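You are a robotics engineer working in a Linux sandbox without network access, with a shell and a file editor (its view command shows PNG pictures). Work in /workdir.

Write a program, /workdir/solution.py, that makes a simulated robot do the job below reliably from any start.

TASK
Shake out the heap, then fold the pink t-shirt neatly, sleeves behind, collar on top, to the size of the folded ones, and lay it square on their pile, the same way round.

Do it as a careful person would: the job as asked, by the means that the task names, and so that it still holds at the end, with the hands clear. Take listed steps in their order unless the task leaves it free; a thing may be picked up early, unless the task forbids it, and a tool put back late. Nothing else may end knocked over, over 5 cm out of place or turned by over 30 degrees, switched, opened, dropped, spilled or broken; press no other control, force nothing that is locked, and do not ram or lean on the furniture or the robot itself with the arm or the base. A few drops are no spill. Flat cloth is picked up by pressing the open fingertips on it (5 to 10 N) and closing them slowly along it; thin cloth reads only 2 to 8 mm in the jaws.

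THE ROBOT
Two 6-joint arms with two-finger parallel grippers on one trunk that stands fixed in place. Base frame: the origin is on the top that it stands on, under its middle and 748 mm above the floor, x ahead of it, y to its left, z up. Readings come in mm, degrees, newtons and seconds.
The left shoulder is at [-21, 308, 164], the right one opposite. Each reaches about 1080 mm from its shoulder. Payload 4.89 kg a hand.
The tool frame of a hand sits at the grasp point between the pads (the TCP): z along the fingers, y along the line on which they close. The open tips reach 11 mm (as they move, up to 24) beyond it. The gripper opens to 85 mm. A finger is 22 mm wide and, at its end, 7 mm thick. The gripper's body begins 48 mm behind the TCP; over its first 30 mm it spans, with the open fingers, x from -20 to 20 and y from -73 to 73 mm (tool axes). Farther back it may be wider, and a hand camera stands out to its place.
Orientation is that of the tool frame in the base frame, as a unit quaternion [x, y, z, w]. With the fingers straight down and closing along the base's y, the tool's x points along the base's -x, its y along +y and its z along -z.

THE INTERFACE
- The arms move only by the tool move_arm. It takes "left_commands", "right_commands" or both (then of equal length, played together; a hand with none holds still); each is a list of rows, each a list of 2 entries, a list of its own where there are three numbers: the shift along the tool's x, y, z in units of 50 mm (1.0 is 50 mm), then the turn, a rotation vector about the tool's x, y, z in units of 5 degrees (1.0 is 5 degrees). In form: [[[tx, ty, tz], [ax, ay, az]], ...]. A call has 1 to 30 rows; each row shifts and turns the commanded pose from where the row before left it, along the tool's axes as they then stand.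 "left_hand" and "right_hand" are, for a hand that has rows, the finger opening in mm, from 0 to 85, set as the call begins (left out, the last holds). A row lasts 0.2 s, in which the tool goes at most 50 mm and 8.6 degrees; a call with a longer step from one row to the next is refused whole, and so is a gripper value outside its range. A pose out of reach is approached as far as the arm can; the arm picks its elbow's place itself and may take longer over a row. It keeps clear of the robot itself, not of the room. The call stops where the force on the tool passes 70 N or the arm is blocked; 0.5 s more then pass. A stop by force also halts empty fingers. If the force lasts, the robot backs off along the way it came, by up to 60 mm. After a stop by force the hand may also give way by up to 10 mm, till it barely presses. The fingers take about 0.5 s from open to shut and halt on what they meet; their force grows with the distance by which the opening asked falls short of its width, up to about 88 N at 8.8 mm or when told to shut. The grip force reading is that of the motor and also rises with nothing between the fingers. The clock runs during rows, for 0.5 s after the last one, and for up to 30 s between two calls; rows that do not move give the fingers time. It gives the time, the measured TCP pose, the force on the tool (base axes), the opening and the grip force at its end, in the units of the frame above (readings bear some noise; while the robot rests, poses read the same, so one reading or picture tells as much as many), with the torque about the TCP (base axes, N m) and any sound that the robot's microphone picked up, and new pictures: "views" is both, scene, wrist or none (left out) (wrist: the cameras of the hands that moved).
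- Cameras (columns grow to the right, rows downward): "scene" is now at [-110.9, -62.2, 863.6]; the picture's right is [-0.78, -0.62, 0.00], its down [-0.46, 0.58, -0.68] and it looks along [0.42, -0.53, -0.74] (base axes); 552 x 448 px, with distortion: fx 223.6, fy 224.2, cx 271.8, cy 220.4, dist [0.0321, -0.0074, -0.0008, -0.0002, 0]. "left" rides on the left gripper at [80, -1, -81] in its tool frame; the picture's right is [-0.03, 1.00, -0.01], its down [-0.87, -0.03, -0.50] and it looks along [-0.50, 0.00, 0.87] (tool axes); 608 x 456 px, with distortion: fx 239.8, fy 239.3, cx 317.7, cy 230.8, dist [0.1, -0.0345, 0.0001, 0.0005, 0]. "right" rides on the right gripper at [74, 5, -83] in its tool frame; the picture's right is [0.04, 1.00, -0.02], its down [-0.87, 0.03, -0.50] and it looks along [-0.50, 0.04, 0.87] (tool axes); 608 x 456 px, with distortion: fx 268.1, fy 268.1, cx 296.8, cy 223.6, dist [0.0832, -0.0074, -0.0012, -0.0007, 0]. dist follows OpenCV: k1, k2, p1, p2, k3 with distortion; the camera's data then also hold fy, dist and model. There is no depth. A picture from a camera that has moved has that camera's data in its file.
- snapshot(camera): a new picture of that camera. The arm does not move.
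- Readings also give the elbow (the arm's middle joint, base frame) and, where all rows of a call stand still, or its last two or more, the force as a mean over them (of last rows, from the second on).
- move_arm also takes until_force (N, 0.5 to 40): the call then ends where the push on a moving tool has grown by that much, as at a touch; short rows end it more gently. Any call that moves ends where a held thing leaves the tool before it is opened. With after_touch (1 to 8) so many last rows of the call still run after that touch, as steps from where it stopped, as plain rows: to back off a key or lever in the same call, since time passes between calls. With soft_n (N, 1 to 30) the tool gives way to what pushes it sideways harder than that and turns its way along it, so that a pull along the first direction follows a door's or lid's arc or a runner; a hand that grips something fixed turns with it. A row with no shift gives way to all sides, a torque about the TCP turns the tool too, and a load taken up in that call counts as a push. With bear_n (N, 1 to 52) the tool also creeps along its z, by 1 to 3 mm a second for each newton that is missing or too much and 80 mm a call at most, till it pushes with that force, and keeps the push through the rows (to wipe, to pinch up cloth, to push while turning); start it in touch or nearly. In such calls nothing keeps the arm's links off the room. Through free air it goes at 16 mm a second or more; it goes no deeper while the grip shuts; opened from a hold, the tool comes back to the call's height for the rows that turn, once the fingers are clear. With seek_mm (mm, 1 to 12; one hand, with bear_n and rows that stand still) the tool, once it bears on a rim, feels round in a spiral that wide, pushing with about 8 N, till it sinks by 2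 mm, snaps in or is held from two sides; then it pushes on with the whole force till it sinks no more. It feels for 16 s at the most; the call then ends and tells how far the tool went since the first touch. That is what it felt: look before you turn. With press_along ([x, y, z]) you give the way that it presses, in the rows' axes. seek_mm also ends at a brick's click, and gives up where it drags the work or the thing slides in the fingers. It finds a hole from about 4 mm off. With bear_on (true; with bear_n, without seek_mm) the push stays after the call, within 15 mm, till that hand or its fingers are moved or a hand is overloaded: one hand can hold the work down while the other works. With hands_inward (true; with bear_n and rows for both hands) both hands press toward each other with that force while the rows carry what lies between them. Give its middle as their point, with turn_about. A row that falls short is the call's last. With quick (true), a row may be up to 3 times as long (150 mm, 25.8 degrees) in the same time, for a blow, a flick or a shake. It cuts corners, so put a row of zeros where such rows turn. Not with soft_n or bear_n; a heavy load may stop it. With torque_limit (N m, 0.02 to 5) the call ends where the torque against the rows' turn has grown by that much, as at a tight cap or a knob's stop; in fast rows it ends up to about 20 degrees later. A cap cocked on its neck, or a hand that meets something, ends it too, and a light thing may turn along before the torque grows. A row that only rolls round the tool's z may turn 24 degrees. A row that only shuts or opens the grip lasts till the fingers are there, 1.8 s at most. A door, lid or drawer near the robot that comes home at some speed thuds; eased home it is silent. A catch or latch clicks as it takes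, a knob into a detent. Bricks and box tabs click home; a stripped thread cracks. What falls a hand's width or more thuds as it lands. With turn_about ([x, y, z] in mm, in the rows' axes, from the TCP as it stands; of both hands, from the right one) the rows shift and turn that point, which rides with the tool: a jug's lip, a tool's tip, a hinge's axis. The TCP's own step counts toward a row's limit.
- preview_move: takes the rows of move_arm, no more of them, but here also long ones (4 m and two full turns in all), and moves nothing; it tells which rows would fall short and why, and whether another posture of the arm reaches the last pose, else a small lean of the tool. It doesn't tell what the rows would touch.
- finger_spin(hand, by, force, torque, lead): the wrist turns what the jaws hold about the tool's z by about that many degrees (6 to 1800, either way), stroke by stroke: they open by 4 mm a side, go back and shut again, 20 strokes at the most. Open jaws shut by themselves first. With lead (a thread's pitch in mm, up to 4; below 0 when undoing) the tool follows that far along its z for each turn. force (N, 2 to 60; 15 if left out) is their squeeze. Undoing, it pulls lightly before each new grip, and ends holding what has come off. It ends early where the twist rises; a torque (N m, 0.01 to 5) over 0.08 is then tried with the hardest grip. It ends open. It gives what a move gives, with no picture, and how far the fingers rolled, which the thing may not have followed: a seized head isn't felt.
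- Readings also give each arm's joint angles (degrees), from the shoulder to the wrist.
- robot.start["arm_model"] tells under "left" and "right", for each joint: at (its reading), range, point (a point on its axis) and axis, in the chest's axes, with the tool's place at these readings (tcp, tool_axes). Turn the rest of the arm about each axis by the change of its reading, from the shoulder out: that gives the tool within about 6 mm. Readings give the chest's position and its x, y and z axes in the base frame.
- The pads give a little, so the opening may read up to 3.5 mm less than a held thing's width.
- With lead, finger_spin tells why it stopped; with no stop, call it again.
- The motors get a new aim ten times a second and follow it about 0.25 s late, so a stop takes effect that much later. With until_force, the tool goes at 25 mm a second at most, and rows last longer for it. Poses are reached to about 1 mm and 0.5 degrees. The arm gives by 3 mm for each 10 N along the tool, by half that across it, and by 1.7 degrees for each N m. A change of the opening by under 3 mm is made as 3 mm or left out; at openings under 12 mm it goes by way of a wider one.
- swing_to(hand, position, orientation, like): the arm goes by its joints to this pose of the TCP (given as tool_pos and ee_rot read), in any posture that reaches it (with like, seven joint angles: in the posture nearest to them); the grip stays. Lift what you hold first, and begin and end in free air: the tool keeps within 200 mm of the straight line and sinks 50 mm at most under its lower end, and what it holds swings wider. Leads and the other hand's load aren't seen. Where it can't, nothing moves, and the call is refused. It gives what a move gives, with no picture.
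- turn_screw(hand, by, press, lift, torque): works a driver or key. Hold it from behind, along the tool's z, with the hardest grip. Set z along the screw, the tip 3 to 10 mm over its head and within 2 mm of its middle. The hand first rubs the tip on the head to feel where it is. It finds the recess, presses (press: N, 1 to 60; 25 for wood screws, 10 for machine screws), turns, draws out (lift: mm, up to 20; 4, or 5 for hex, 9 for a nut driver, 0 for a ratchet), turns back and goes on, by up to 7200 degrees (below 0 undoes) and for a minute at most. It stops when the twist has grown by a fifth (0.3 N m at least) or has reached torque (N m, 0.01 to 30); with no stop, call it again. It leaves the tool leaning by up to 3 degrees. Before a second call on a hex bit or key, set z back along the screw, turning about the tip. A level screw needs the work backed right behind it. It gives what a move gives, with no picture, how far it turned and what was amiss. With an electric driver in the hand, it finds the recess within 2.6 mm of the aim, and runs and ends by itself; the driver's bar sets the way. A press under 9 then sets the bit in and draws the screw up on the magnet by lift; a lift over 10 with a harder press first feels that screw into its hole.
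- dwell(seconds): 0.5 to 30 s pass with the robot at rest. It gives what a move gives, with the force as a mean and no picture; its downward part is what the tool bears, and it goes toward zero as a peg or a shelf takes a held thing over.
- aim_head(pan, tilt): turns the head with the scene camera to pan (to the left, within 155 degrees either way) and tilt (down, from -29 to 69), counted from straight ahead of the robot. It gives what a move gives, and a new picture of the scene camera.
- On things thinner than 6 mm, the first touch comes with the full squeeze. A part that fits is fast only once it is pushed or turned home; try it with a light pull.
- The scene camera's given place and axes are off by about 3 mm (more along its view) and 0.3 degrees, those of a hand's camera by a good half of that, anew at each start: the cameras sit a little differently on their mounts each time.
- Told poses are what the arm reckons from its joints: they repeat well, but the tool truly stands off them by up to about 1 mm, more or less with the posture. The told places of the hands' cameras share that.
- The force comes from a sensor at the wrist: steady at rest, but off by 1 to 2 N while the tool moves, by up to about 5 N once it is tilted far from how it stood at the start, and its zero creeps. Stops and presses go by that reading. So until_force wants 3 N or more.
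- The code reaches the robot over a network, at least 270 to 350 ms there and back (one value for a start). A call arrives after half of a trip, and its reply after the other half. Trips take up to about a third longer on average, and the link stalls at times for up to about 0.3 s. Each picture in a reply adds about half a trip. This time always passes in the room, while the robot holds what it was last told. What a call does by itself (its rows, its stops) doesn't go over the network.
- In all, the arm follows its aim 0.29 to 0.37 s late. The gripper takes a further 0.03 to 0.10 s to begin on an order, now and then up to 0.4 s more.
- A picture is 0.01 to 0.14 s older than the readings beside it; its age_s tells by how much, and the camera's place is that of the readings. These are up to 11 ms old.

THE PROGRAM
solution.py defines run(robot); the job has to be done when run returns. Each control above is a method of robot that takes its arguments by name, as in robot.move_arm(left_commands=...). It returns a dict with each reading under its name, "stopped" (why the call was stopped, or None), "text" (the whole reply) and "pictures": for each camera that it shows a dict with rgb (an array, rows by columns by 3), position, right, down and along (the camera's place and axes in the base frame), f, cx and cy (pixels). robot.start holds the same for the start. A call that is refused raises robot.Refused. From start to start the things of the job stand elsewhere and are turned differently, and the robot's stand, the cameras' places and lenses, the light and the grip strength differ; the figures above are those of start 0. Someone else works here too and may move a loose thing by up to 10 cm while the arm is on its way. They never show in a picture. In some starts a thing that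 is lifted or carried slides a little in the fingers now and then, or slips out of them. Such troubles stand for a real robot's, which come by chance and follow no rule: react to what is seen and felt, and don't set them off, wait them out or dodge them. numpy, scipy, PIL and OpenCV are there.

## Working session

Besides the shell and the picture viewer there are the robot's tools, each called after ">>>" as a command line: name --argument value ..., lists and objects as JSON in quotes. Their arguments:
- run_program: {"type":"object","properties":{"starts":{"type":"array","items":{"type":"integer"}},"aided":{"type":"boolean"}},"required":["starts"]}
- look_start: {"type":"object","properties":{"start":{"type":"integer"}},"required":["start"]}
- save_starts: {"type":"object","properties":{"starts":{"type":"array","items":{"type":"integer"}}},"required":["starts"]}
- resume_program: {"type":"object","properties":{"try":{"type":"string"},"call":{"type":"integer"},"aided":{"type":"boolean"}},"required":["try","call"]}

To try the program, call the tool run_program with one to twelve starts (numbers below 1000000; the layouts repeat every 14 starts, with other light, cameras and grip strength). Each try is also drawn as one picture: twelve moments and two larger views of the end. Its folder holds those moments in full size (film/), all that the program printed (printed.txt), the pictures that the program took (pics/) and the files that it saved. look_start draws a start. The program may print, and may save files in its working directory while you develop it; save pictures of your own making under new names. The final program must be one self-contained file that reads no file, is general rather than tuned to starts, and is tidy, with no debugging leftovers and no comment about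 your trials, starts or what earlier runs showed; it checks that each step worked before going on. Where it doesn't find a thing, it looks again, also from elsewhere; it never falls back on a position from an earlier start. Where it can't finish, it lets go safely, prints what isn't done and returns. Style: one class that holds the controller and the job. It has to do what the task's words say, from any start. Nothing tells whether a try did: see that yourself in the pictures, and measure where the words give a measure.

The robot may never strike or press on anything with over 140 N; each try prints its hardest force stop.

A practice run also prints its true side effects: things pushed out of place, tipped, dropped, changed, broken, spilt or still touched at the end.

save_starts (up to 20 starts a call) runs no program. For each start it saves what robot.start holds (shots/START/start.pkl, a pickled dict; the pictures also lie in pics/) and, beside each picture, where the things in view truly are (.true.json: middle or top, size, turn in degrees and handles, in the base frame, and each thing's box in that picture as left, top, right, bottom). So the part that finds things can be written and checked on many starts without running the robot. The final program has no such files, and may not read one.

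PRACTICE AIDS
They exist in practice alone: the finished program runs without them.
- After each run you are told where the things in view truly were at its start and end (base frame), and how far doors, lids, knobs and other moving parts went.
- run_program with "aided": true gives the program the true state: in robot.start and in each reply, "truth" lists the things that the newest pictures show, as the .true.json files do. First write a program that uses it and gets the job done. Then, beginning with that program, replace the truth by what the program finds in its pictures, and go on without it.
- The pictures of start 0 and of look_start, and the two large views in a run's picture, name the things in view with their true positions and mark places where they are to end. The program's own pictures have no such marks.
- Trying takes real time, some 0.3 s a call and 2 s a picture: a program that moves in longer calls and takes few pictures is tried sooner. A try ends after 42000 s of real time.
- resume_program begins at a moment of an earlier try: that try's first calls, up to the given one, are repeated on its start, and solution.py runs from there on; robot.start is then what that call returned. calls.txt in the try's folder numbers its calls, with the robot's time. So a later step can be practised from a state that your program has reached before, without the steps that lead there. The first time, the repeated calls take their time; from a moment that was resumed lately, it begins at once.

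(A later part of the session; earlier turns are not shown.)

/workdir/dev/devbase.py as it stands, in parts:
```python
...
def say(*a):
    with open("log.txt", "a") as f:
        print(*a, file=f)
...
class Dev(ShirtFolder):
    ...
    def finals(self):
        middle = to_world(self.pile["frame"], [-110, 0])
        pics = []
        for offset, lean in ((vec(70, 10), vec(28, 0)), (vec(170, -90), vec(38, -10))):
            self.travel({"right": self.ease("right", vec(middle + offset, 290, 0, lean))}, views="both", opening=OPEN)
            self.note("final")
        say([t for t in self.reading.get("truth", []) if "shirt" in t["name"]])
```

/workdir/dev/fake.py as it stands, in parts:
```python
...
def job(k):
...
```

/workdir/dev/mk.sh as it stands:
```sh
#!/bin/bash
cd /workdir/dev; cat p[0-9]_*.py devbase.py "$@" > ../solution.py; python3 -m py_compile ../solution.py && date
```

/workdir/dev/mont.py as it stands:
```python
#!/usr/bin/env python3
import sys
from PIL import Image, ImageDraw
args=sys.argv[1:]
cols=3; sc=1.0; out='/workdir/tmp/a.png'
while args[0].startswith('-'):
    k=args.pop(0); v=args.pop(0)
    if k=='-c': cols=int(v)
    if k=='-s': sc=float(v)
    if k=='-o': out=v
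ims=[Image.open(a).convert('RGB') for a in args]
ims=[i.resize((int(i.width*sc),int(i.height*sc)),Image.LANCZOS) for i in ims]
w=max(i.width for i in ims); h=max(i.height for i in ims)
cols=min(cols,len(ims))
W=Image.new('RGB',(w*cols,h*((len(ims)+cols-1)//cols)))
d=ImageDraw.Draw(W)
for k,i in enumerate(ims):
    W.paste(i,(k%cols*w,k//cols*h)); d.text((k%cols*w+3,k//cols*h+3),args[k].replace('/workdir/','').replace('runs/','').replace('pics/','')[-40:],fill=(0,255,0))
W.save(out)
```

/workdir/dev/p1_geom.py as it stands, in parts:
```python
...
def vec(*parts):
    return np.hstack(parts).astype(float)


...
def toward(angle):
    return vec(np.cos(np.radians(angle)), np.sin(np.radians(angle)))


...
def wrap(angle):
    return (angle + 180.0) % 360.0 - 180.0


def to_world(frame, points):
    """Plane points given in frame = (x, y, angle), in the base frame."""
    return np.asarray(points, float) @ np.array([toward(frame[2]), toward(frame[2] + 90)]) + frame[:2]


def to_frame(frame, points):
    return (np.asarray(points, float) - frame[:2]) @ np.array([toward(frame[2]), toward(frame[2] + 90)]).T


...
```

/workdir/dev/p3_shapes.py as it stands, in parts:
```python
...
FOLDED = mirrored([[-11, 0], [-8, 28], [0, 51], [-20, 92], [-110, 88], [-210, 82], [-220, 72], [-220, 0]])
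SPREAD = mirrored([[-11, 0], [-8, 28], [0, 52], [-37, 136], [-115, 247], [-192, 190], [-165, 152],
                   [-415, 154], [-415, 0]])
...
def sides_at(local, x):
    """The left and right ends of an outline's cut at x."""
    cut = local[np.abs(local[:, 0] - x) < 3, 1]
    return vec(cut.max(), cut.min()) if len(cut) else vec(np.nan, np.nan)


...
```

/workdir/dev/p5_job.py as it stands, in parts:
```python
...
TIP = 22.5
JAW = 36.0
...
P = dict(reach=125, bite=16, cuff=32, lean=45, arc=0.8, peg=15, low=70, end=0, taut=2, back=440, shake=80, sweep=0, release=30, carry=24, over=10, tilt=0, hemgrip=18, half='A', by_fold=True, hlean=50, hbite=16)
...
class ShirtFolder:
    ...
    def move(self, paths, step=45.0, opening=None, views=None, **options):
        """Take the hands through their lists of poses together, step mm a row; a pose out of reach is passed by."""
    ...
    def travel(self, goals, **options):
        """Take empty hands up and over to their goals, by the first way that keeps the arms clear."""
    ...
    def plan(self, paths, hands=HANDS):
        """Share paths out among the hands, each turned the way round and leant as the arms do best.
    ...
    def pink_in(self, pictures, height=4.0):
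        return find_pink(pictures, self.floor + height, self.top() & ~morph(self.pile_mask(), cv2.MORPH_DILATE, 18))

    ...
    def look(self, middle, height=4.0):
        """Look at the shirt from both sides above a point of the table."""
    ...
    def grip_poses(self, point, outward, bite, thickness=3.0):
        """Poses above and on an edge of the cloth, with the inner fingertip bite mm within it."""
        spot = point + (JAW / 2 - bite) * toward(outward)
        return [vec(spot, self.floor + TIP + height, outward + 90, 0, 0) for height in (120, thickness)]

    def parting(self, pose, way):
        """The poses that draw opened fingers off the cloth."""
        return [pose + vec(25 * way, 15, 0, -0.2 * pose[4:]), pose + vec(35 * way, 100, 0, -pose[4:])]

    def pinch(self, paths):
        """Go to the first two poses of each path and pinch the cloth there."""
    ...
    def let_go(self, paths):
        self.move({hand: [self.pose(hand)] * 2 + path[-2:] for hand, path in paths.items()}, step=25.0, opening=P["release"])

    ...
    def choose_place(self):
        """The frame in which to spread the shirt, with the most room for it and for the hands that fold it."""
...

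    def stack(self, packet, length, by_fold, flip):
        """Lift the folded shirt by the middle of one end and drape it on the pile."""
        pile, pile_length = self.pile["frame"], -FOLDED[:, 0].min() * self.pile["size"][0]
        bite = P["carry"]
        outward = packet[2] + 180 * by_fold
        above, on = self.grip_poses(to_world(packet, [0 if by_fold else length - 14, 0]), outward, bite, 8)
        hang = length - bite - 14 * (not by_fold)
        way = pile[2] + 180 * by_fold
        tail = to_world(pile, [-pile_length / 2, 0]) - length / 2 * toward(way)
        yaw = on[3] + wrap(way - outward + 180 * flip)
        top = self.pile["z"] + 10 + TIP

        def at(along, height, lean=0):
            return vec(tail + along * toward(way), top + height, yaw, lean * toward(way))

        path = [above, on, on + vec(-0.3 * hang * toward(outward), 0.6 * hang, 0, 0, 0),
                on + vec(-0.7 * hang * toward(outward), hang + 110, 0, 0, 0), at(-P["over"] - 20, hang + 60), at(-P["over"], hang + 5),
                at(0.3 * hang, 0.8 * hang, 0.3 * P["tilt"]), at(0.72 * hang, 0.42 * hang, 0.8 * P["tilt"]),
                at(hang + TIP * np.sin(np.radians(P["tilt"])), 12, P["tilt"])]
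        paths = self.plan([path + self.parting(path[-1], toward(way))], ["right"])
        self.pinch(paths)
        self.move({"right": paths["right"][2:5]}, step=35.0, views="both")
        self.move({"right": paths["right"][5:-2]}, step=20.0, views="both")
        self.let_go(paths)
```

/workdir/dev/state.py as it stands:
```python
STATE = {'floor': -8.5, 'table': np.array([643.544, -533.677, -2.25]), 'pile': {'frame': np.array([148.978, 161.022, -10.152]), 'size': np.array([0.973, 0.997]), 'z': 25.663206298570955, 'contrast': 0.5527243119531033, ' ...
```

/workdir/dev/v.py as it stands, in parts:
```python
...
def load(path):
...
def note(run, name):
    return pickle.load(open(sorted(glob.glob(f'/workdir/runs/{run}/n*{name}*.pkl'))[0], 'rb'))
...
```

View /workdir/tmp/a.png

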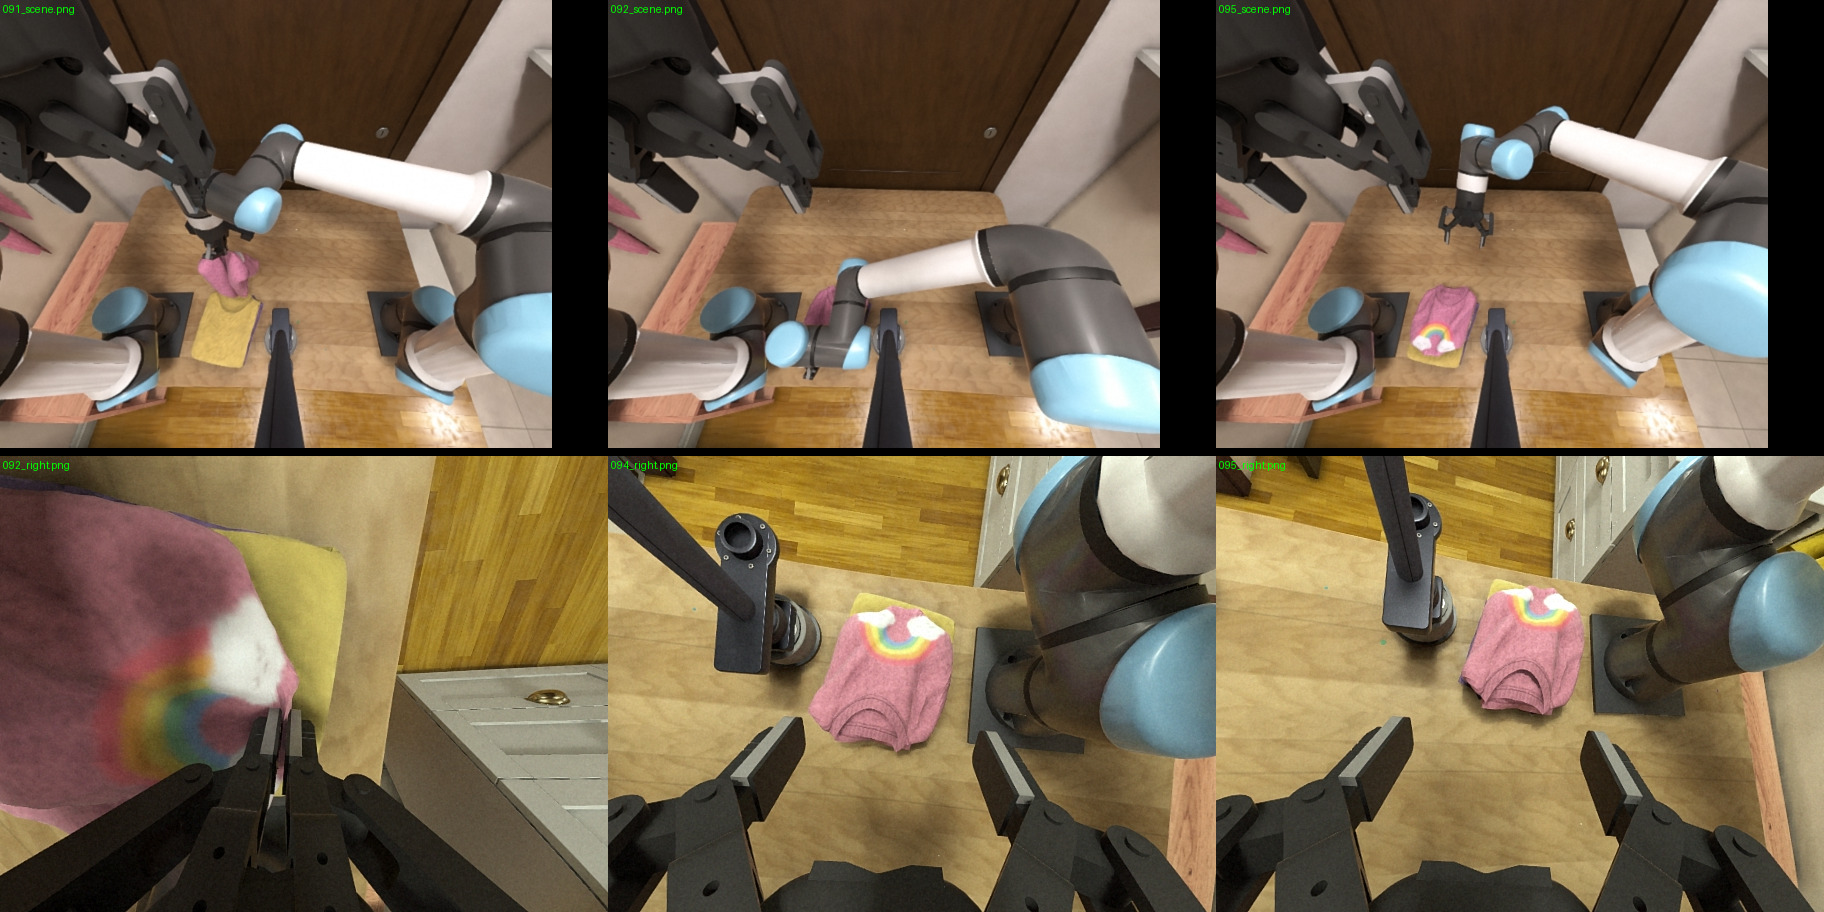

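```bash
cd /workdir/dev && cat dry.py fake.py
```

```text
from fake import *
for k in map(int, sys.argv[1:]):
    print('start', k); t0 = time.time()
    j, heap = job(k)
    j.pink_in = lambda *a: heap
    j.pictures = lambda: []
    def mp():
        pile = j.pile
        try: j.measure_pile()
        except IndexError: pass
        j.pile = pile
    j.move({"left": [vec(330, 120, 520, 0, 27, 0)], "right": [vec(380, -330, 520, 0, 18, 0)]})
    j.feel_table(heap); j.floor = -4; mp()
    j.look(heap['middle']); m = j.draw_out(heap); j.look(m)
    fr = vec(m + [-110, 100], 150)
    j.look(j.shake_out([(to_world(fr, p), 150, vec(*p)) for p in ((-48, 152), (-18, -92))], True))
    frame = j.choose_place()
    j.look(j.shake_out([(to_world(frame, p), frame[2] + t, vec(*p)) for p, t in (((-56, 163), 30), ((-56, -163), -10))], False))
    for side in (1, -1):
        inward = -side * toward(frame[2] + 90)
        j.fold([(to_world(frame, [-135, 220 * side]), 32), (to_world(frame, [-397, 154 * side]), 16)], to_world(frame, [0, side * 88]), inward, 8, 3, 22, 45)
        j.look(to_world(frame, [-200, 0]))
    j.fold([(to_world(frame, [-5, s * 66]), 16) for s in (1, -1)], to_world(frame, [-215, 0]), -toward(frame[2]), 14, 6, 30, 50)
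    j.look(to_world(frame, [-300, 0])); mp()
    j.stack(vec(to_world(frame, [-215, 0]), frame[2] + 180), 215, True, False); mp()
    j.stack(vec(to_world(frame, [-215, 0]), frame[2] + 180), 215, False, False); mp()
    j.look(to_world(frame, [-300, 0]))
    j.fold([(to_world(frame, [-415, s * 66]), 16) for s in (1, -1)], to_world(frame, [-215, 0]), toward(frame[2]), 14, 6, 30, 50)
    j.look(to_world(frame, [-100, 0])); mp()
    j.stack(vec(to_world(frame, [-215, 0]), frame[2]), 215, True, True); mp()
    print('  time', round(time.time() - t0))
"""A kinematic stand-in for the robot, to catch crashes and bad rows offline."""
from v import *
class Fake:
    class Refused(Exception): pass
    def __init__(s, k=1):
        s.start = pickle.load(open(f'/workdir/shots/{k}/start.pkl', 'rb')); s.r = dict(s.start); s.t = 0; s.job = None
    def move_arm(s, **o):
        r = dict(s.r)
        hs = [h for h in HANDS if h + '_commands' in o]
        st = {h: [np.array(r[h + '_tool_pos'], float), Rotation.from_quat(r[h + '_ee_rot'])] for h in HANDS}
        worst = 0; g = 1e9
        for i in range(len(o[hs[0] + '_commands'])):
            sp = []
            for h in HANDS:
                if h in hs:
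                    t, a = o[h + '_commands'][i]; q = 3 if o.get('quick') else 1
                    assert np.linalg.norm(t) <= q and np.linalg.norm(a) * 5 <= 8.6 * q, (t, a)
                    st[h][0] = st[h][0] + st[h][1].apply(np.array(t) * 50); st[h][1] = st[h][1] * Rotation.from_rotvec(np.array(a) * 5, degrees=True)
                r[h + '_tool_pos'] = st[h][0].tolist(); r[h + '_ee_rot'] = st[h][1].as_quat().tolist()
                s.job.reading = r; p = s.job.pose(h); sh = arm_shape(h, p)
                if sh is not None: r[h + '_joint angles'] = np.insert(sh[0], 2, 0).tolist()
                w, b = s.job.strain(h, p); sp.append(b)
                if w > worst: worst, at = w, (h, p, sh and sh[0])
            g = min(g, gap(*sp))
        for h in hs:
            if h + '_hand' in o: r[h + '_finger_gap'] = max(o[h + '_hand'], 3)
        if worst > 1 or g < 28: print('   WARN', sys._getframe(3).f_code.co_name, sys._getframe(4).f_code.co_name, round(worst), round(g), at if worst else '')
        s.r = r
        return r
def job(k):
    class J(ShirtFolder):
        def note(s, tag, **kw):
            if tag == 'plan': print('   plan', round(kw['cost']), {h: p.round().astype(int).tolist() for h, p in kw['first'].items()}, {h: p.round().astype(int).tolist() for h, p in kw['last'].items()})
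            elif tag == 'place': print('   place', kw)
    f = Fake(k); j = J(f); f.job = j
    d = f'/workdir/runs/004_start{k}' if 0 < k < 13 else f'/workdir/runs/008_start{k}'
    Pp = [load(sorted(glob.glob(f'{d}/pics/00[12]_{h}.png'))[0]) for h in HANDS]
    j.table = find_table(Pp, -4); j.pile = find_pile(Pp[:1], 24, j.top(), vec(1, 1))
    return j, j.pink_in(Pp)
```

```bash
cd /workdir/dev && python3 - <<'EOF'
s=open('fake.py').read()
s=s.replace('''    d = f'/workdir/runs/004''','''    c = f'/workdir/tmp/layout{k}.pkl'
    if os.path.exists(c):
        j.table, j.pile, heap = pickle.load(open(c, 'rb')); return j, heap
    d = f'/workdir/runs/004''').replace("    return j, j.pink_in(Pp)","    heap = j.pink_in(Pp); pickle.dump((j.table, j.pile, heap), open(c, 'wb'))\n    return j, heap")
s=s.replace("        if worst > 1 or","        for h in hs: r[h + '_contact_force'] = [0, 0, o.get('bear_n', 0)]\n        if worst > 1 or")
open('fake.py','w').write(s)
s=open('p5_job.py').read()
s=s[:s.index("    def stack(")]+'''    def stack(self, packet, length):
        """Lift the folded shirt by the corners of its open end and drape it on the pile."""
        pile, pile_length = self.pile["frame"], -FOLDED[:, 0].min() * self.pile["size"][0]
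        ahead, paths = toward(pile[2]), []
        hang = length + JAW / 2 - P["carry"]
        for y in (P["span"], -P["span"]):
            above, on = self.grip_poses(to_world(packet, [length, y]), packet[2], P["carry"], 8)
            yaw = on[3] + wrap(pile[2] - packet[2])

            def at(along, height, lean):
                spot = to_world(pile, [along - (pile_length + length) / 2 + TIP * np.sin(np.radians(lean)), y])
                return vec(spot, self.pile["z"] + 8 + TIP + height, yaw, lean * ahead)

            back, tilt = -toward(packet[2]), P["tilt"]
            path = [above, on, on + vec(0.3 * hang * back, 0.6 * hang, 0, 0, 0), on + vec(0.7 * hang * back, hang + 90, 0, 0, 0),
                    at(10, hang + 50, tilt), at(P["over"], hang + 5, tilt), at(0.35 * hang, 0.8 * hang, tilt),
                    at(0.75 * hang, 0.42 * hang, tilt), at(hang, 8, tilt)]
            paths.append(path + self.parting(path[-1], ahead))
        paths = self.plan(paths)
        self.pinch(paths)
        self.move({hand: path[2:5] for hand, path in paths.items()}, step=30.0, views="both")
        self.move({hand: path[5:-2] for hand, path in paths.items()}, step=20.0, views="both")
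        self.let_go(paths)
'''
open('p5_job.py','w').write(s)
EOF
cat > dry3.py <<'EOF'
from fake import *
P.update(span=68, tilt=35, carry=28, over=0)
for k in map(int, sys.argv[1:]):
    j, heap = job(k); print('start', k, j.pile['frame'], j.table)
    j.pink_in = lambda *a: heap; j.pictures = lambda: []
    frame = j.choose_place()
    j.look(to_world(frame, [-300, 0]))
    try: j.stack(vec(to_world(frame, [-210, 0]), frame[2] + 180), 210)
    except Mishap as e: print(e)
EOF
(python3 dry3.py 0 1 2 3 4 5 6 > /workdir/tmp/o1 &  python3 dry3.py 7 8 9 10 11 12 13 > /workdir/tmp/o2; wait); cat /workdir/tmp/o1 /workdir/tmp/o2 | grep -v place | cut -c1-220
```

```text
start 0 [213.7 168.5  -9.4] [ 630.1 -625.3   -6. ]
   plan 272 {'left': [392, 181, 26, -18, -10, 3], 'right': [521, 139, 26, 162, 0, 0]} {'left': [223, 236, 62, -99, 35, -6], 'right': [201, 102, 62, 81, 33, -17]}
   WARN stack <module> 0 23 
start 1 [205.4 224.8   1.1] [ 689.7 -489.1   -0.8]
   plan 589 {'left': [383, 192, 26, -17, -11, 3], 'right': [513, 153, 26, 163, 0, 0]} {'left': [202, 293, 62, -89, 35, 1], 'right': [205, 157, 62, 91, 35, -10]}
   WARN stack <module> 21 37 ('left', array([ 98.6, 290.7, 189.2, -88.9,  19.8, -18.8]), array([ 25.6, -41.9, 136.6,  68.5,  98.1, -61.3]))
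start 2 [216.1 270.6  39.6] [ 759.5 -393.5    6.8]
   plan 731 {'left': [407, 172, 26, -17, -11, 3], 'right': [537, 131, 26, 163, 0, 0]} {'left': [171, 322, 62, -50, 60, 19], 'right': [258, 217, 62, 130, 41, 5]}
   WARN stack <module> 25 29 ('left', array([101.8, 264.3, 176.5, -50.4,  12.7,  -4.6]), array([ 19.2, -53.5, 140.8,  73.8,  90.2, -31.1]))
   WARN let_go stack 4 35 ('left', array([193.5, 340.2, 111.5, -50.4,  24.2,  -2.9]), array([-10.9, -35.7, 146.2,  87.2,  97.2, -59.9]))
start 3 [277.5 109.7 -28.3] [ 676.6 -579.5   -6.8]
   plan 316 {'left': [461, 107, 26, -31, -9, 6], 'right': [578, 38, 26, 149, 0, 0]} {'left': [308, 171, 62, -118, 31, -17], 'right': [243, 51, 62, 62, 31, -17]}
   WARN stack <module> 0 12 
start 4 [208.7 210.4  -3.8] [ 661.3 -490.3   -2.2]
   plan 354 {'left': [384, 181, 26, -18, -10, 3], 'right': [513, 138, 26, 162, 0, 0]} {'left': [211, 278, 62, -94, 35, -2], 'right': [202, 143, 62, 86, 34, -13]}
   WARN stack <module> 0 28 
   WARN stack <module> 7 37 ('left', array([107.9, 285.2, 189.2, -93.8,  15.6, -19.2]), array([ 28.6, -41.6, 136.5,  71.8,  99.2, -63.3]))
start 5 [204.7 256.9  41.5] [ 673.1 -532.    -3. ]
   plan 775 {'left': [408, 174, 26, -23, 0, 0], 'right': [533, 121, 26, 157, 10, -4]} {'left': [158, 306, 62, -48, 48, -1], 'right': [248, 205, 62, 132, 48, -1]}
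   WARN stack <module> 17 26 ('left', array([100.6, 255.5, 163.8, -48.5,  16.6,  -6. ]), array([ 22.2, -47.4, 141.3,  76.2,  89.3, -26.3]))
   WARN let_go stack 14 26 ('left', array([180.5, 326.3, 120. , -48.5,  30.6,   4.2]), array([-14.1, -33.6, 144.4,  80.1,  93.3, -61.7]))
start 6 [301.3  34.9  -1.4] [ 692.5 -626.6   -3.8]
   plan 217 {'left': [446, 83, 26, -16, -11, 3], 'right': [577, 46, 26, 164, 0, 0]} {'left': [301, 103, 62, -91, 35, -1], 'right': [298, -33, 62, 89, 35, -1]}
   WARN stack <module> 0 23 
start 7 [211.6 222.9   5.1] [ 718.3 -452.1    2.2]
   plan 381 {'left': [390, 181, 26, -18, -10, 3], 'right': [520, 140, 26, 162, 0, 0]} {'left': [203, 290, 62, -85, 35, 3], 'right': [215, 155, 62, 95, 36, -8]}
   WARN stack <module> 7 34 ('left', array([100.5, 281.3, 189.2, -84.9,  16. , -19.4]), array([ 30.5, -41.2, 136.3,  71.3,  98.3, -52.7]))
start 8 [178.3 199.1  84.4] [ 709.5 -678.1   -3. ]
   plan 920 {'left': [421, 125, 26, -11, -11, 2], 'right': [555, 99, 26, 169, 0, 0]} {'left': [110, 204, 62, -6, 0, 2], 'right': [246, 190, 62, 174, 14, 34]}
   WARN stack <module> 25 53 ('left', array([110.4, 203.6,  62.5,  -5.6,   0.2,   2. ]), array([ 37.4, -41.4, 158.8, 118.5,  88.3,  31.9]))
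   WARN let_go stack 25 62 ('left', array([110.4, 203.6,  62.5,  -5.6,   0.2,   2. ]), array([ 37.4, -41.4, 158.8, 118.5,  88.3,  31.9]))
start 9 [223.8 216.1   2.3] [ 676.8 -503.    -2.2]
   plan 275 {'left': [394, 181, 26, -18, -10, 3], 'right': [523, 138, 26, 162, 0, 0]} {'left': [219, 284, 62, -88, 35, 1], 'right': [224, 148, 62, 92, 35, -10]}
start 10 [210.9 183.4   8.4] [ 714.  -444.3    2.2]
   plan 173 {'left': [381, 174, 26, -14, -11, 3], 'right': [514, 142, 26, 166, 0, 0]} {'left': [199, 250, 62, -82, 35, 5], 'right': [219, 116, 62, 98, 36, -6]}
start 11 [121.6 196.7   4.6] [ 642.3 -447.3    6. ]
   plan 465 {'left': [275, 155, 26, -6, -11, 1], 'right': [410, 141, 26, 174, 0, 0]} {'left': [114, 264, 62, -85, 52, -11], 'right': [125, 129, 62, 95, 36, -8]}
   WARN stack <module> 0 24 
   WARN stack <module> 11 27 ('left', array([ 24.4, 257.1, 176.5, -85.4,   7.7, -11.1]), array([ 51.1, -50.6, 140.4,  76.3,  90.9, -34.2]))
   WARN let_go stack 1 39 ('left', array([141.5, 266.5,  98.7, -85.4,  21.8,  -9.3]), array([ 16.8, -32.7, 147. ,  90.7,  92.5, -68.1]))
start 12 [152.8 164.1  -9.9] [ 643.5 -533.7   -2.2]
   plan 317 {'left': [355, 184, 26, -14, -11, 3], 'right': [487, 151, 26, 166, 0, 0]} {'left': [162, 231, 62, -100, 34, -6], 'right': [139, 97, 62, 80, 33, -17]}
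   WARN stack <module> 0 20 
   WARN stack <module> 5 34 ('left', array([ 60.7, 249.2, 189.2, -99.9,  19.5, -16.6]), array([ 39.2, -38.9, 135.4,  70.9,  90.5, -60.6]))
start 13 [281.  267.3  33.2] [ 678.1 -620.6   -5.2]
   plan 252 {'left': [461, 151, 26, -29, 0, 0], 'right': [580, 84, 26, 151, 0, 0]} {'left': [242, 323, 62, -57, 29, 19], 'right': [316, 209, 62, 123, 35, 10]}
   WARN stack <module> 11 34 ('left', array([166.7, 273.7, 176.5, -56.8,  25.9,   3. ]), array([ -0. , -38.6, 137.2,  72.6,  87.1, -57.5]))
```

```bash
cd /workdir/dev && cat > x5.py <<'EOF'
def run(robot):
    global JAW
    j = Dev(robot); j.__dict__.update(STATE)
    try:
        JAW = 44
        P.update(span=68, tilt=35, carry=34, over=0)
        cloth = j.look(vec(400, 90), 12)
        j.stack(vec(373, -24, 76), 214)
        j.travel({"left": vec(350, 470, 450, -90, 0, 0)})
        j.finals()
    except Exception:
        say(traceback.format_exc())
EOF
./mk.sh state.py x5.py
```

```text
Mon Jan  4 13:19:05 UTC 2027
```

>>> resume_program --try "009_start12" --call 58 --aided true

```text
start 12: the program ran to its end; ended at 240 s after 11 calls; force stops 0; side effects: none; picture: runs/012_start12/film.png
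truly, at the start (base frame, mm): pink t-shirt middle [273.0, -410.0, 22.0], its own corners (two of the hem, then the upper outer ends) [[268.0, -489.0, -8.0], [269.0, -417.0, -8.0], [377.0, -373.0, -8.0], [190.0, -455.0, -8.0]], the middle of its top edge [306.0, -330.0, -4.0], 21% lying open
truly, at the end (base frame, mm): pink t-shirt middle [34.0, 189.0, 43.0], its own corners (two of the hem, then the upper outer ends) [[148.0, 231.0, 44.0], [134.0, 125.0, 47.0], [26.0, 213.0, 35.0], [-28.0, 195.0, 42.0]], the middle of its top edge [139.0, 172.0, 38.0], 29% lying open; folded yellow t-shirt middle [44.0, 178.0, 20.0]; folded purple t-shirt middle [49.0, 172.0, 0.0]
```

```bash
cd /workdir/dev; cut -c1-140 ../runs/012_start12/log.txt | sed -n '/^\[62 /,$p' | grep -v NOTE | head -40; tail -1 ../runs/012_start12/log.txt | cut -c1-360; ls ../runs/012_start12/pics | grep png | tr '\n' ' '
```

```text
[62 t=214.0 real=40] rows=3 {'bear_n': 7.0} 
     left [357, 188, 21, -14, -11, 3] F [0.4, -0.3, 3.5] gap 44.9 0.3 j [17, 4, 0, 149, 164, 90, 3]
     right [488, 156, 20, 166, 0, 0] F [-0.1, 0.3, 4.6] gap 44.9 0.5 j [43, 41, 0, 83, 124, 90, -124]
      T c [396, 68, 3] own [[370, 186, 6], [459, 164, 0], [373, 52, 5], [390, 7, 3]] neck [415, 170, -2] open 0.29 top 27.0
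[63 t=215.5 real=62] rows=3 {'bear_n': 7.0} 
     left [357, 188, 20, -14, -11, 3] F [-0.6, 0.5, 5.7] gap 45.1 0.8 j [17, 4, 0, 149, 164, 90, 3]
     right [488, 156, 20, 166, 0, 0] F [-0.1, -0.4, 6.6] gap 44.9 0.8 j [43, 42, 0, 83, 124, 90, -124]
      T c [396, 68, 3] own [[370, 185, 5], [460, 164, 0], [373, 52, 5], [390, 7, 3]] neck [416, 170, -2] open 0.29 top 27.0
[64 t=217.7 real=106] rows=1 {'left_hand': 0, 'right_hand': 0, 'bear_n': 7.0} 
     left [357, 188, 20, -14, -11, 3] F [-0.7, -1.7, 7.2] gap 2.4 32.4 j [18, 4, 0, 149, 164, 91, 3]
     right [489, 156, 22, 166, 0, 0] F [0.3, -1.7, 7.2] gap 3.1 32.9 j [42, 41, 0, 83, 125, 90, -124]
      T c [400, 79, 3] own [[374, 186, -1], [465, 170, 2], [378, 63, 5], [395, 18, 3]] neck [422, 183, -2] open 0.28 top 26.0
[65 t=224.6 real=206] rows=30 {'views': 'both'} 
     left [-25, 260, 309, -100, 24, -4] F [0.7, -0.6, 0.3] gap 2.4 32.7 j [37, -53, 0, 121, 46, 79, -65]
     right [-52, 132, 304, 80, 34, -6] F [-1.0, 0.4, -1.0] gap 2.9 32.0 j [73, 4, 0, 98, 96, 55, -8]
      T c [-34, 180, 187] own [[-33, 250, 283], [-52, 155, 280], [-14, 178, 178], [-2, 158, 129]] neck [-25, 195, 285] open 0.1 top 303.0
[66 t=229.9 real=298] rows=19 {'views': 'both'} 
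     left [162, 229, 64, -100, 34, -6] F [-0.1, 0.3, 1.2] gap 2.4 33.1 j [18, -11, 0, 143, 97, 86, -84]
     right [138, 92, 64, 80, 32, -17] F [-1.0, 1.0, -0.1] gap 2.9 33.4 j [49, 16, 0, 123, 130, 54, -33]
      T c [38, 187, 44] own [[150, 221, 38], [135, 122, 44], [29, 212, 35], [-24, 194, 44]] neck [142, 167, 38] open 0.28 top 75.0
[67 t=233.1 real=326] rows=8 {'left_hand': 30, 'right_hand': 30} 
     left [196, 222, 165, -100, 0, 0] F [-0.1, 0.3, -0.2] gap 30.5 0.1 j [21, -42, 0, 143, 100, 90, -79]
     right [173, 89, 164, 80, -2, -11] F [0.4, -0.2, -0.2] gap 30.0 0.0 j [61, 3, 0, 118, 131, 86, -19]
      T c [34, 189, 43] own [[148, 231, 44], [134, 125, 47], [26, 213, 35], [-28, 195, 42]] neck [139, 172, 38] open 0.29 top 72.0
[68 t=236.2 real=329] rows=11 {} 
     left [350, 470, 449, -90, 0, 0] F [0.1, -0.3, 0.0] gap 30.5 0.0 j [-37, -28, 0, 95, 67, 90, -128]
      T c [34, 189, 43] own [[148, 231, 44], [134, 125, 47], [26, 213, 35], [-28, 195, 42]] neck [139, 172, 38] open 0.29 top 72.0
[69 t=239.5 real=332] rows=13 {'right_hand': 85.0, 'views': 'both'} STOP stopped in row 10 (left hand): the arm was blocked (arm near the ot
     right [135, 151, 242, 31, 16, -4] F [-0.7, 0.4, -0.1] gap 84.7 0.1 j [62, 10, 0, 95, 101, 74, 31]
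     TEXT stops so far: 1
     TEXT stopped in row 10 (left hand): the arm was blocked (arm near the other arm); the commanded pose is now the measured one
      T c [34, 189, 43] own [[148, 231, 44], [134, 125, 47], [26, 213, 35], [-28, 195, 42]] neck [139, 172, 38] open 0.29 top 72.0
Traceback (most recent call last):
  File "solution.py", line 882, in run
    j.finals()
    ~~~~~~~~^^
  File "solution.py", line 869, in finals
    self.travel({"right": self.ease("right", vec(middle + offset, 290, 0, lean))}, views="both", opening=OPEN)
    ~~~~~~~~~~~^^^^^^^^^^^^^^^^^^^^^^^^^^^^^^^^^^^^^^^^^^^^^^^^^^^^^^^^^^^^^^^^^^^^^^^^^^^^^^^^^^^^^^^^^^^^^^^
  File "solution.py", line 581, in travel

085_right.png 086_left.png 086_right.png 087_left.png 087_right.png 093_left.png 093_right.png 093_scene.png 094_left.png 094_right.png 094_scene.png 097_right.png 097_scene.png 
```

```bash
cd /workdir/runs/012_start12/pics && python3 /workdir/dev/mont.py -s 0.9 093_left.png 093_right.png 094_scene.png 094_left.png 094_right.png 097_right.png
```

```text
(no output)
```

View /workdir/tmp/a.png

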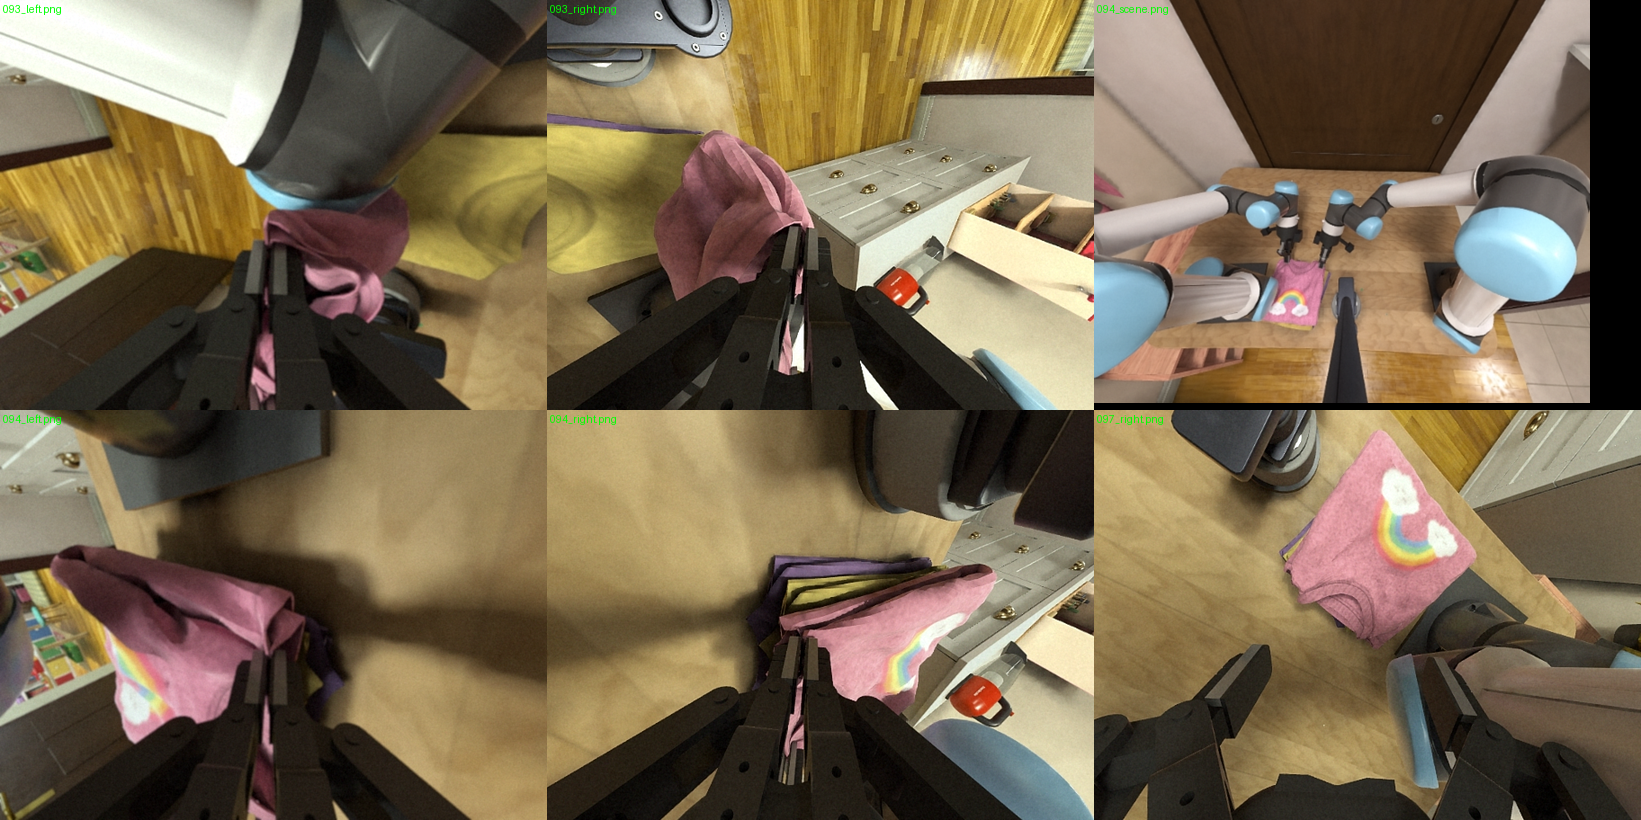

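```bash
cd /workdir/dev && python3 - <<'EOF'
import pickle
s=pickle.load(open('/workdir/shots/1/start.pkl','rb'))
for h in ('left','right'):
    m=s['arm_model'][h]
    for k,v in m.items():
        if isinstance(v,list) and isinstance(v[0],dict):
            for x in v: print(h,x)
        else: print(h,k,v)
print([l for l in s['text'].split('\n') if 'allow' in l])
EOF
```

```text
left at [35.41, 15.82, 0.0, 84.17, 99.99, 90.0, 35.39]
left range [[-170.0, 170.0], [-95.0, 112.0], [0.0, 0.0], [2.0, 164.0], [-66.0, 273.0], [-170.0, 170.0], [-175.0, 175.0]]
left point [[60.0, 420.0, 0.0], [-20.0, 307.5, 0.0], [-20.0, 307.5, 0.0], [150.3, 347.2, 408.9], [465.0, 123.5, 341.0], [391.4, 20.0, 341.0], [473.0, -37.9, 241.0]]
left axis [[0.0, 0.0, -1.0], [0.5794, 0.8151, 0.0], [0.0, 0.0, 0.0], [0.5794, 0.8151, 0.0], [-0.5794, -0.8151, 0.0], [0.8151, -0.5794, 0.0002], [-0.0002, 0.0, 1.0]]
left slides [False, False, False, False, False, False, False]
left tcp [473.0, -37.9, 98.9]
left tool_axes [[-1.0, 0.0003, -0.0002], [0.0003, 1.0, 0.0], [0.0002, 0.0, -1.0]]
right at [-31.88, -23.82, 0.0, 110.02, 86.2, 90.03, -31.89]
right range [[-170.0, 170.0], [-95.0, 112.0], [0.0, 0.0], [2.0, 164.0], [-66.0, 273.0], [-170.0, 170.0], [-175.0, 175.0]]
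right point [[60.0, -420.0, 0.0], [132.9, -302.8, 0.0], [132.9, -302.8, 0.0], [-82.0, -323.4, 388.8], [250.1, -530.0, 414.8], [317.2, -422.2, 414.8], [402.1, -475.0, 314.8]]
right axis [[0.0, 0.0, 1.0], [0.5281, 0.8492, 0.0], [0.0, 0.0, 0.0], [0.5281, 0.8492, 0.0], [-0.5281, -0.8492, 0.0], [-0.8492, 0.5281, 0.0001], [-0.0003, -0.0003, -1.0]]
right slides [False, False, False, False, False, False, False]
right tcp [402.0, -475.0, 172.7]
right tool_axes [[-1.0, -0.0001, 0.0003], [-0.0001, 1.0, -0.0003], [-0.0003, -0.0003, -1.0]]
[]
```

```bash
cd /workdir/dev && NOLINE=1 python3 pz.py 009_start{0,1,13,4,12,15,2,3,8,9,7}:29 009_start5:30; for s in 0 1 13 4 12 15 2 3 8 9 7 5; do echo -n "$s "; grep -h "NOTE.* flat" ../runs/009_start$s/log.txt | cut -c13-200; done
```

```text
0  {'m': 11.23, 'm2': 2.73, 'frame': [331.0, -218.0, -107.0], 'collar': [332.0, -219.0, -107.0], 'width': 324.12, 'length': 421.66}
1  {'m': 8.15, 'm2': 1.69, 'frame': [335.0, -215.0, -106.0], 'collar': [340.0, -217.0, -108.0], 'width': 319.86, 'length': 435.74}
13  {'m': 4.04, 'm2': 4.6, 'frame': [328.0, -224.0, -118.0], 'collar': [329.0, -225.0, -122.0], 'width': 322.52, 'length': 412.73}
4  {'m': 4.73, 'm2': 3.5, 'frame': [325.0, -191.0, -107.0], 'collar': [267.0, -174.0, -110.0], 'width': 318.32, 'length': 388.37}
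12  {'m': 1.72, 'm2': 3.98, 'frame': [329.0, -219.0, -103.0], 'collar': [330.0, -220.0, -105.0], 'width': 312.54, 'length': 415.75}
15  {'m': 3.67, 'm2': 1.68, 'frame': [332.0, -209.0, -105.0], 'collar': [341.0, -211.0, -107.0], 'width': 314.52, 'length': 430.68}
2  {'m': 4.84, 'm2': 6.37, 'frame': [348.0, -211.0, -108.0], 'collar': [266.0, -179.0, -118.0], 'width': 307.8, 'length': 413.08}
3  {'m': 6.5, 'm2': 2.33, 'frame': [340.0, -252.0, -118.0], 'collar': [332.0, -248.0, -123.0], 'width': 311.59, 'length': 416.55}
8  {'m': 4.24, 'm2': 2.78, 'frame': [406.0, -288.0, -102.0], 'collar': [408.0, -288.0, -104.0], 'width': 321.3, 'length': 429.37}
9  {'m': 2.74, 'm2': 6.59, 'frame': [333.0, -197.0, -108.0], 'collar': [364.0, -207.0, -118.0], 'width': 312.54, 'length': 408.85}
7  {'m': 4.63, 'm2': 2.68, 'frame': [329.0, -198.0, -112.0], 'collar': [383.0, -216.0, -102.0], 'width': 305.61, 'length': 384.12}
5  {'m': 3.83, 'm2': 1.6, 'frame': [314.0, -235.0, -111.0], 'collar': [321.0, -238.0, -112.0], 'width': 318.88, 'length': 436.01}
```

View /workdir/tmp/a.png

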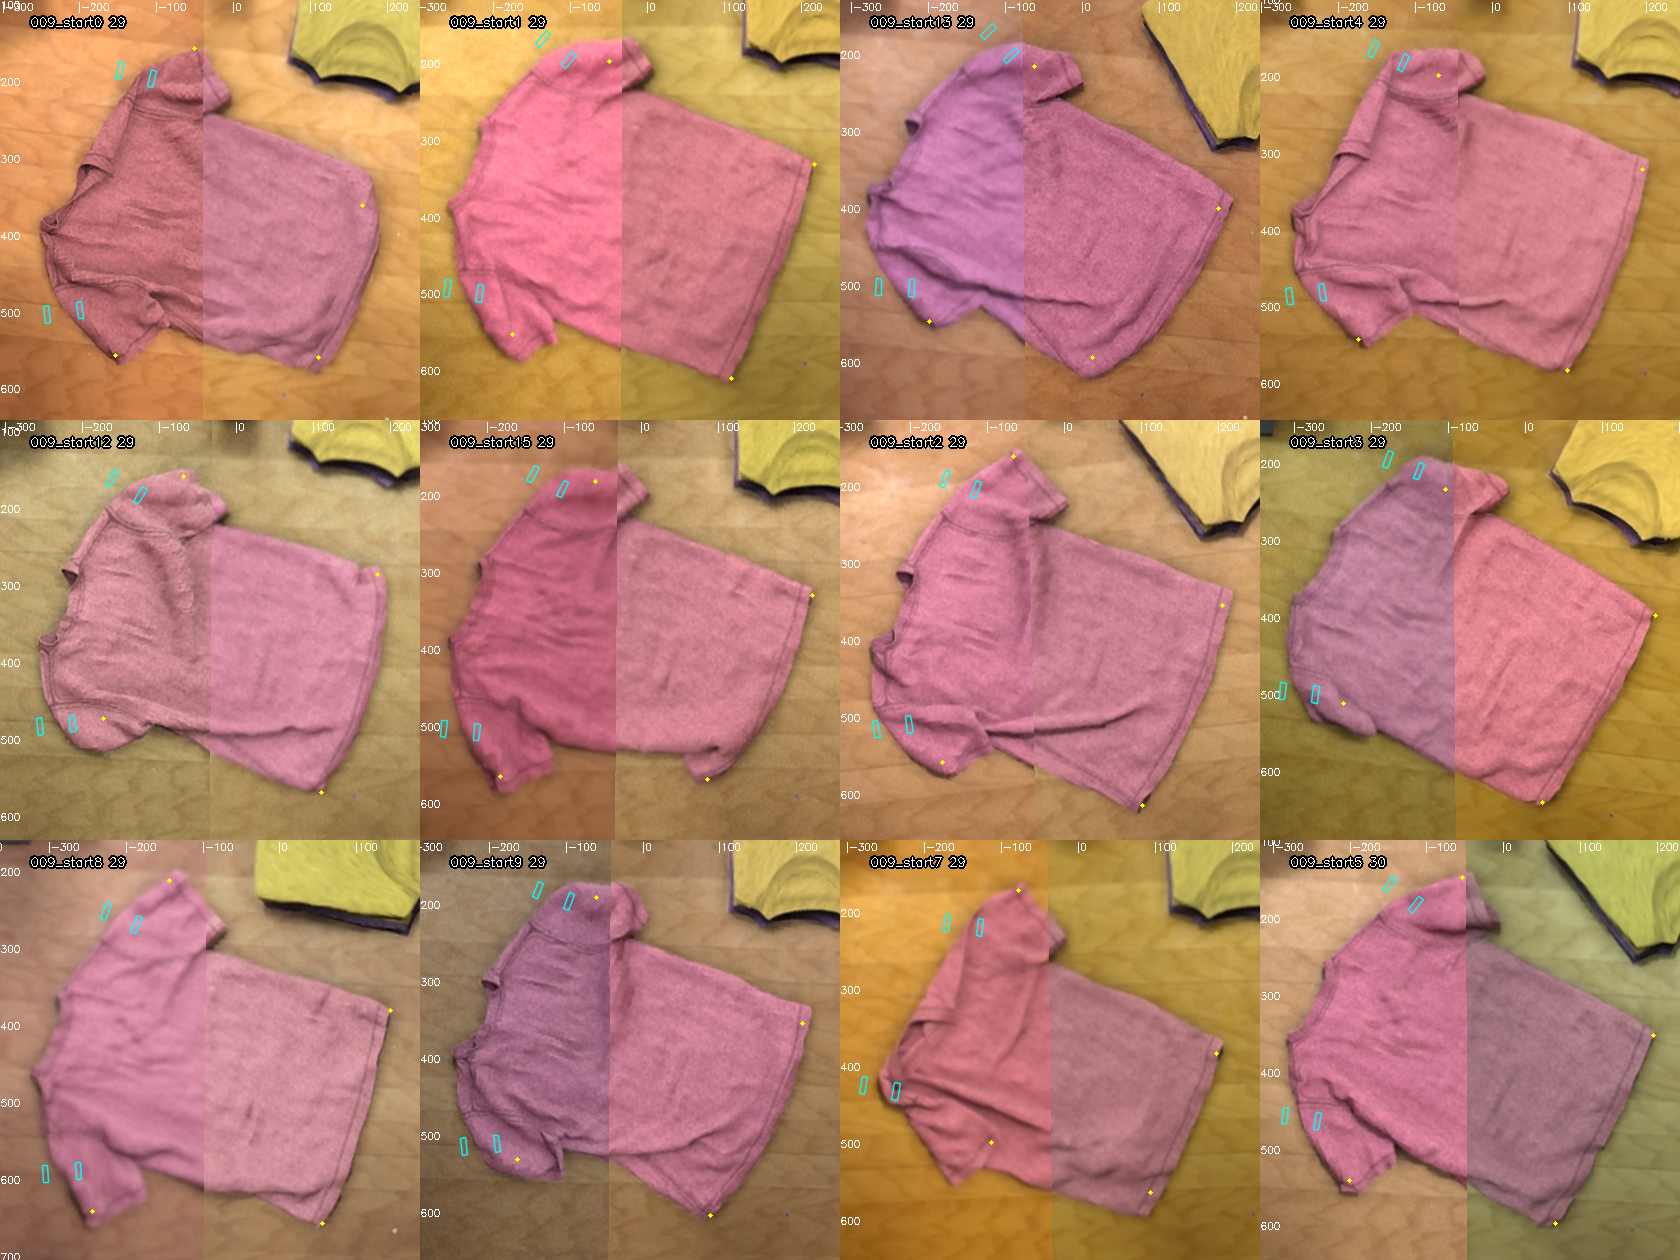

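```bash
cd /workdir/dev && cat > t1.py <<'EOF'
from v import *
im=np.full((960,1120,3),255,np.uint8)
px=lambda p:np.round(np.column_stack([560+2*p[:,1],40-2*p[:,0]])).astype(np.int32)
cols=[(255,0,0),(0,160,0),(0,0,255),(200,120,0),(160,0,160),(0,160,160)]
for c,(s,n) in zip(cols,((5,35),(8,34),(1,34),(15,34),(13,34),(12,34))):
    d=note(f'009_start{s}',f'{n:03d}_look'); ring=d['kw']['cloth']['outline']
    fr=note(f'009_start{s}','flat')['kw']['frame']
    L=to_frame(fr,ring); cv2.polylines(im,[px(L)],True,c,1,cv2.LINE_AA)
    print(s,[ (x,sides_at(L,x).round().tolist()) for x in (-200,-260,-320,-380)])
cv2.polylines(im,[px(SPREAD)],True,(0,0,0),2,cv2.LINE_AA)
Image.fromarray(im).resize((840,720),Image.LANCZOS).save('/workdir/tmp/a.png')
EOF
python3 t1.py
```

```text
5 [(-200, [158.0, -160.0]), (-260, [158.0, -159.0]), (-320, [160.0, -160.0]), (-380, [159.0, -159.0])]
8 [(-200, [160.0, -161.0]), (-260, [160.0, -159.0]), (-320, [160.0, -161.0]), (-380, [162.0, -160.0])]
1 [(-200, [158.0, -161.0]), (-260, [159.0, -159.0]), (-320, [160.0, -159.0]), (-380, [161.0, -160.0])]
15 [(-200, [159.0, -156.0]), (-260, [159.0, -155.0]), (-320, [156.0, -156.0]), (-380, [159.0, -156.0])]
13 [(-200, [160.0, -161.0]), (-260, [162.0, -160.0]), (-320, [160.0, -163.0]), (-380, [162.0, -160.0])]
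12 [(-200, [155.0, -156.0]), (-260, [156.0, -156.0]), (-320, [156.0, -157.0]), (-380, [156.0, -153.0])]
```

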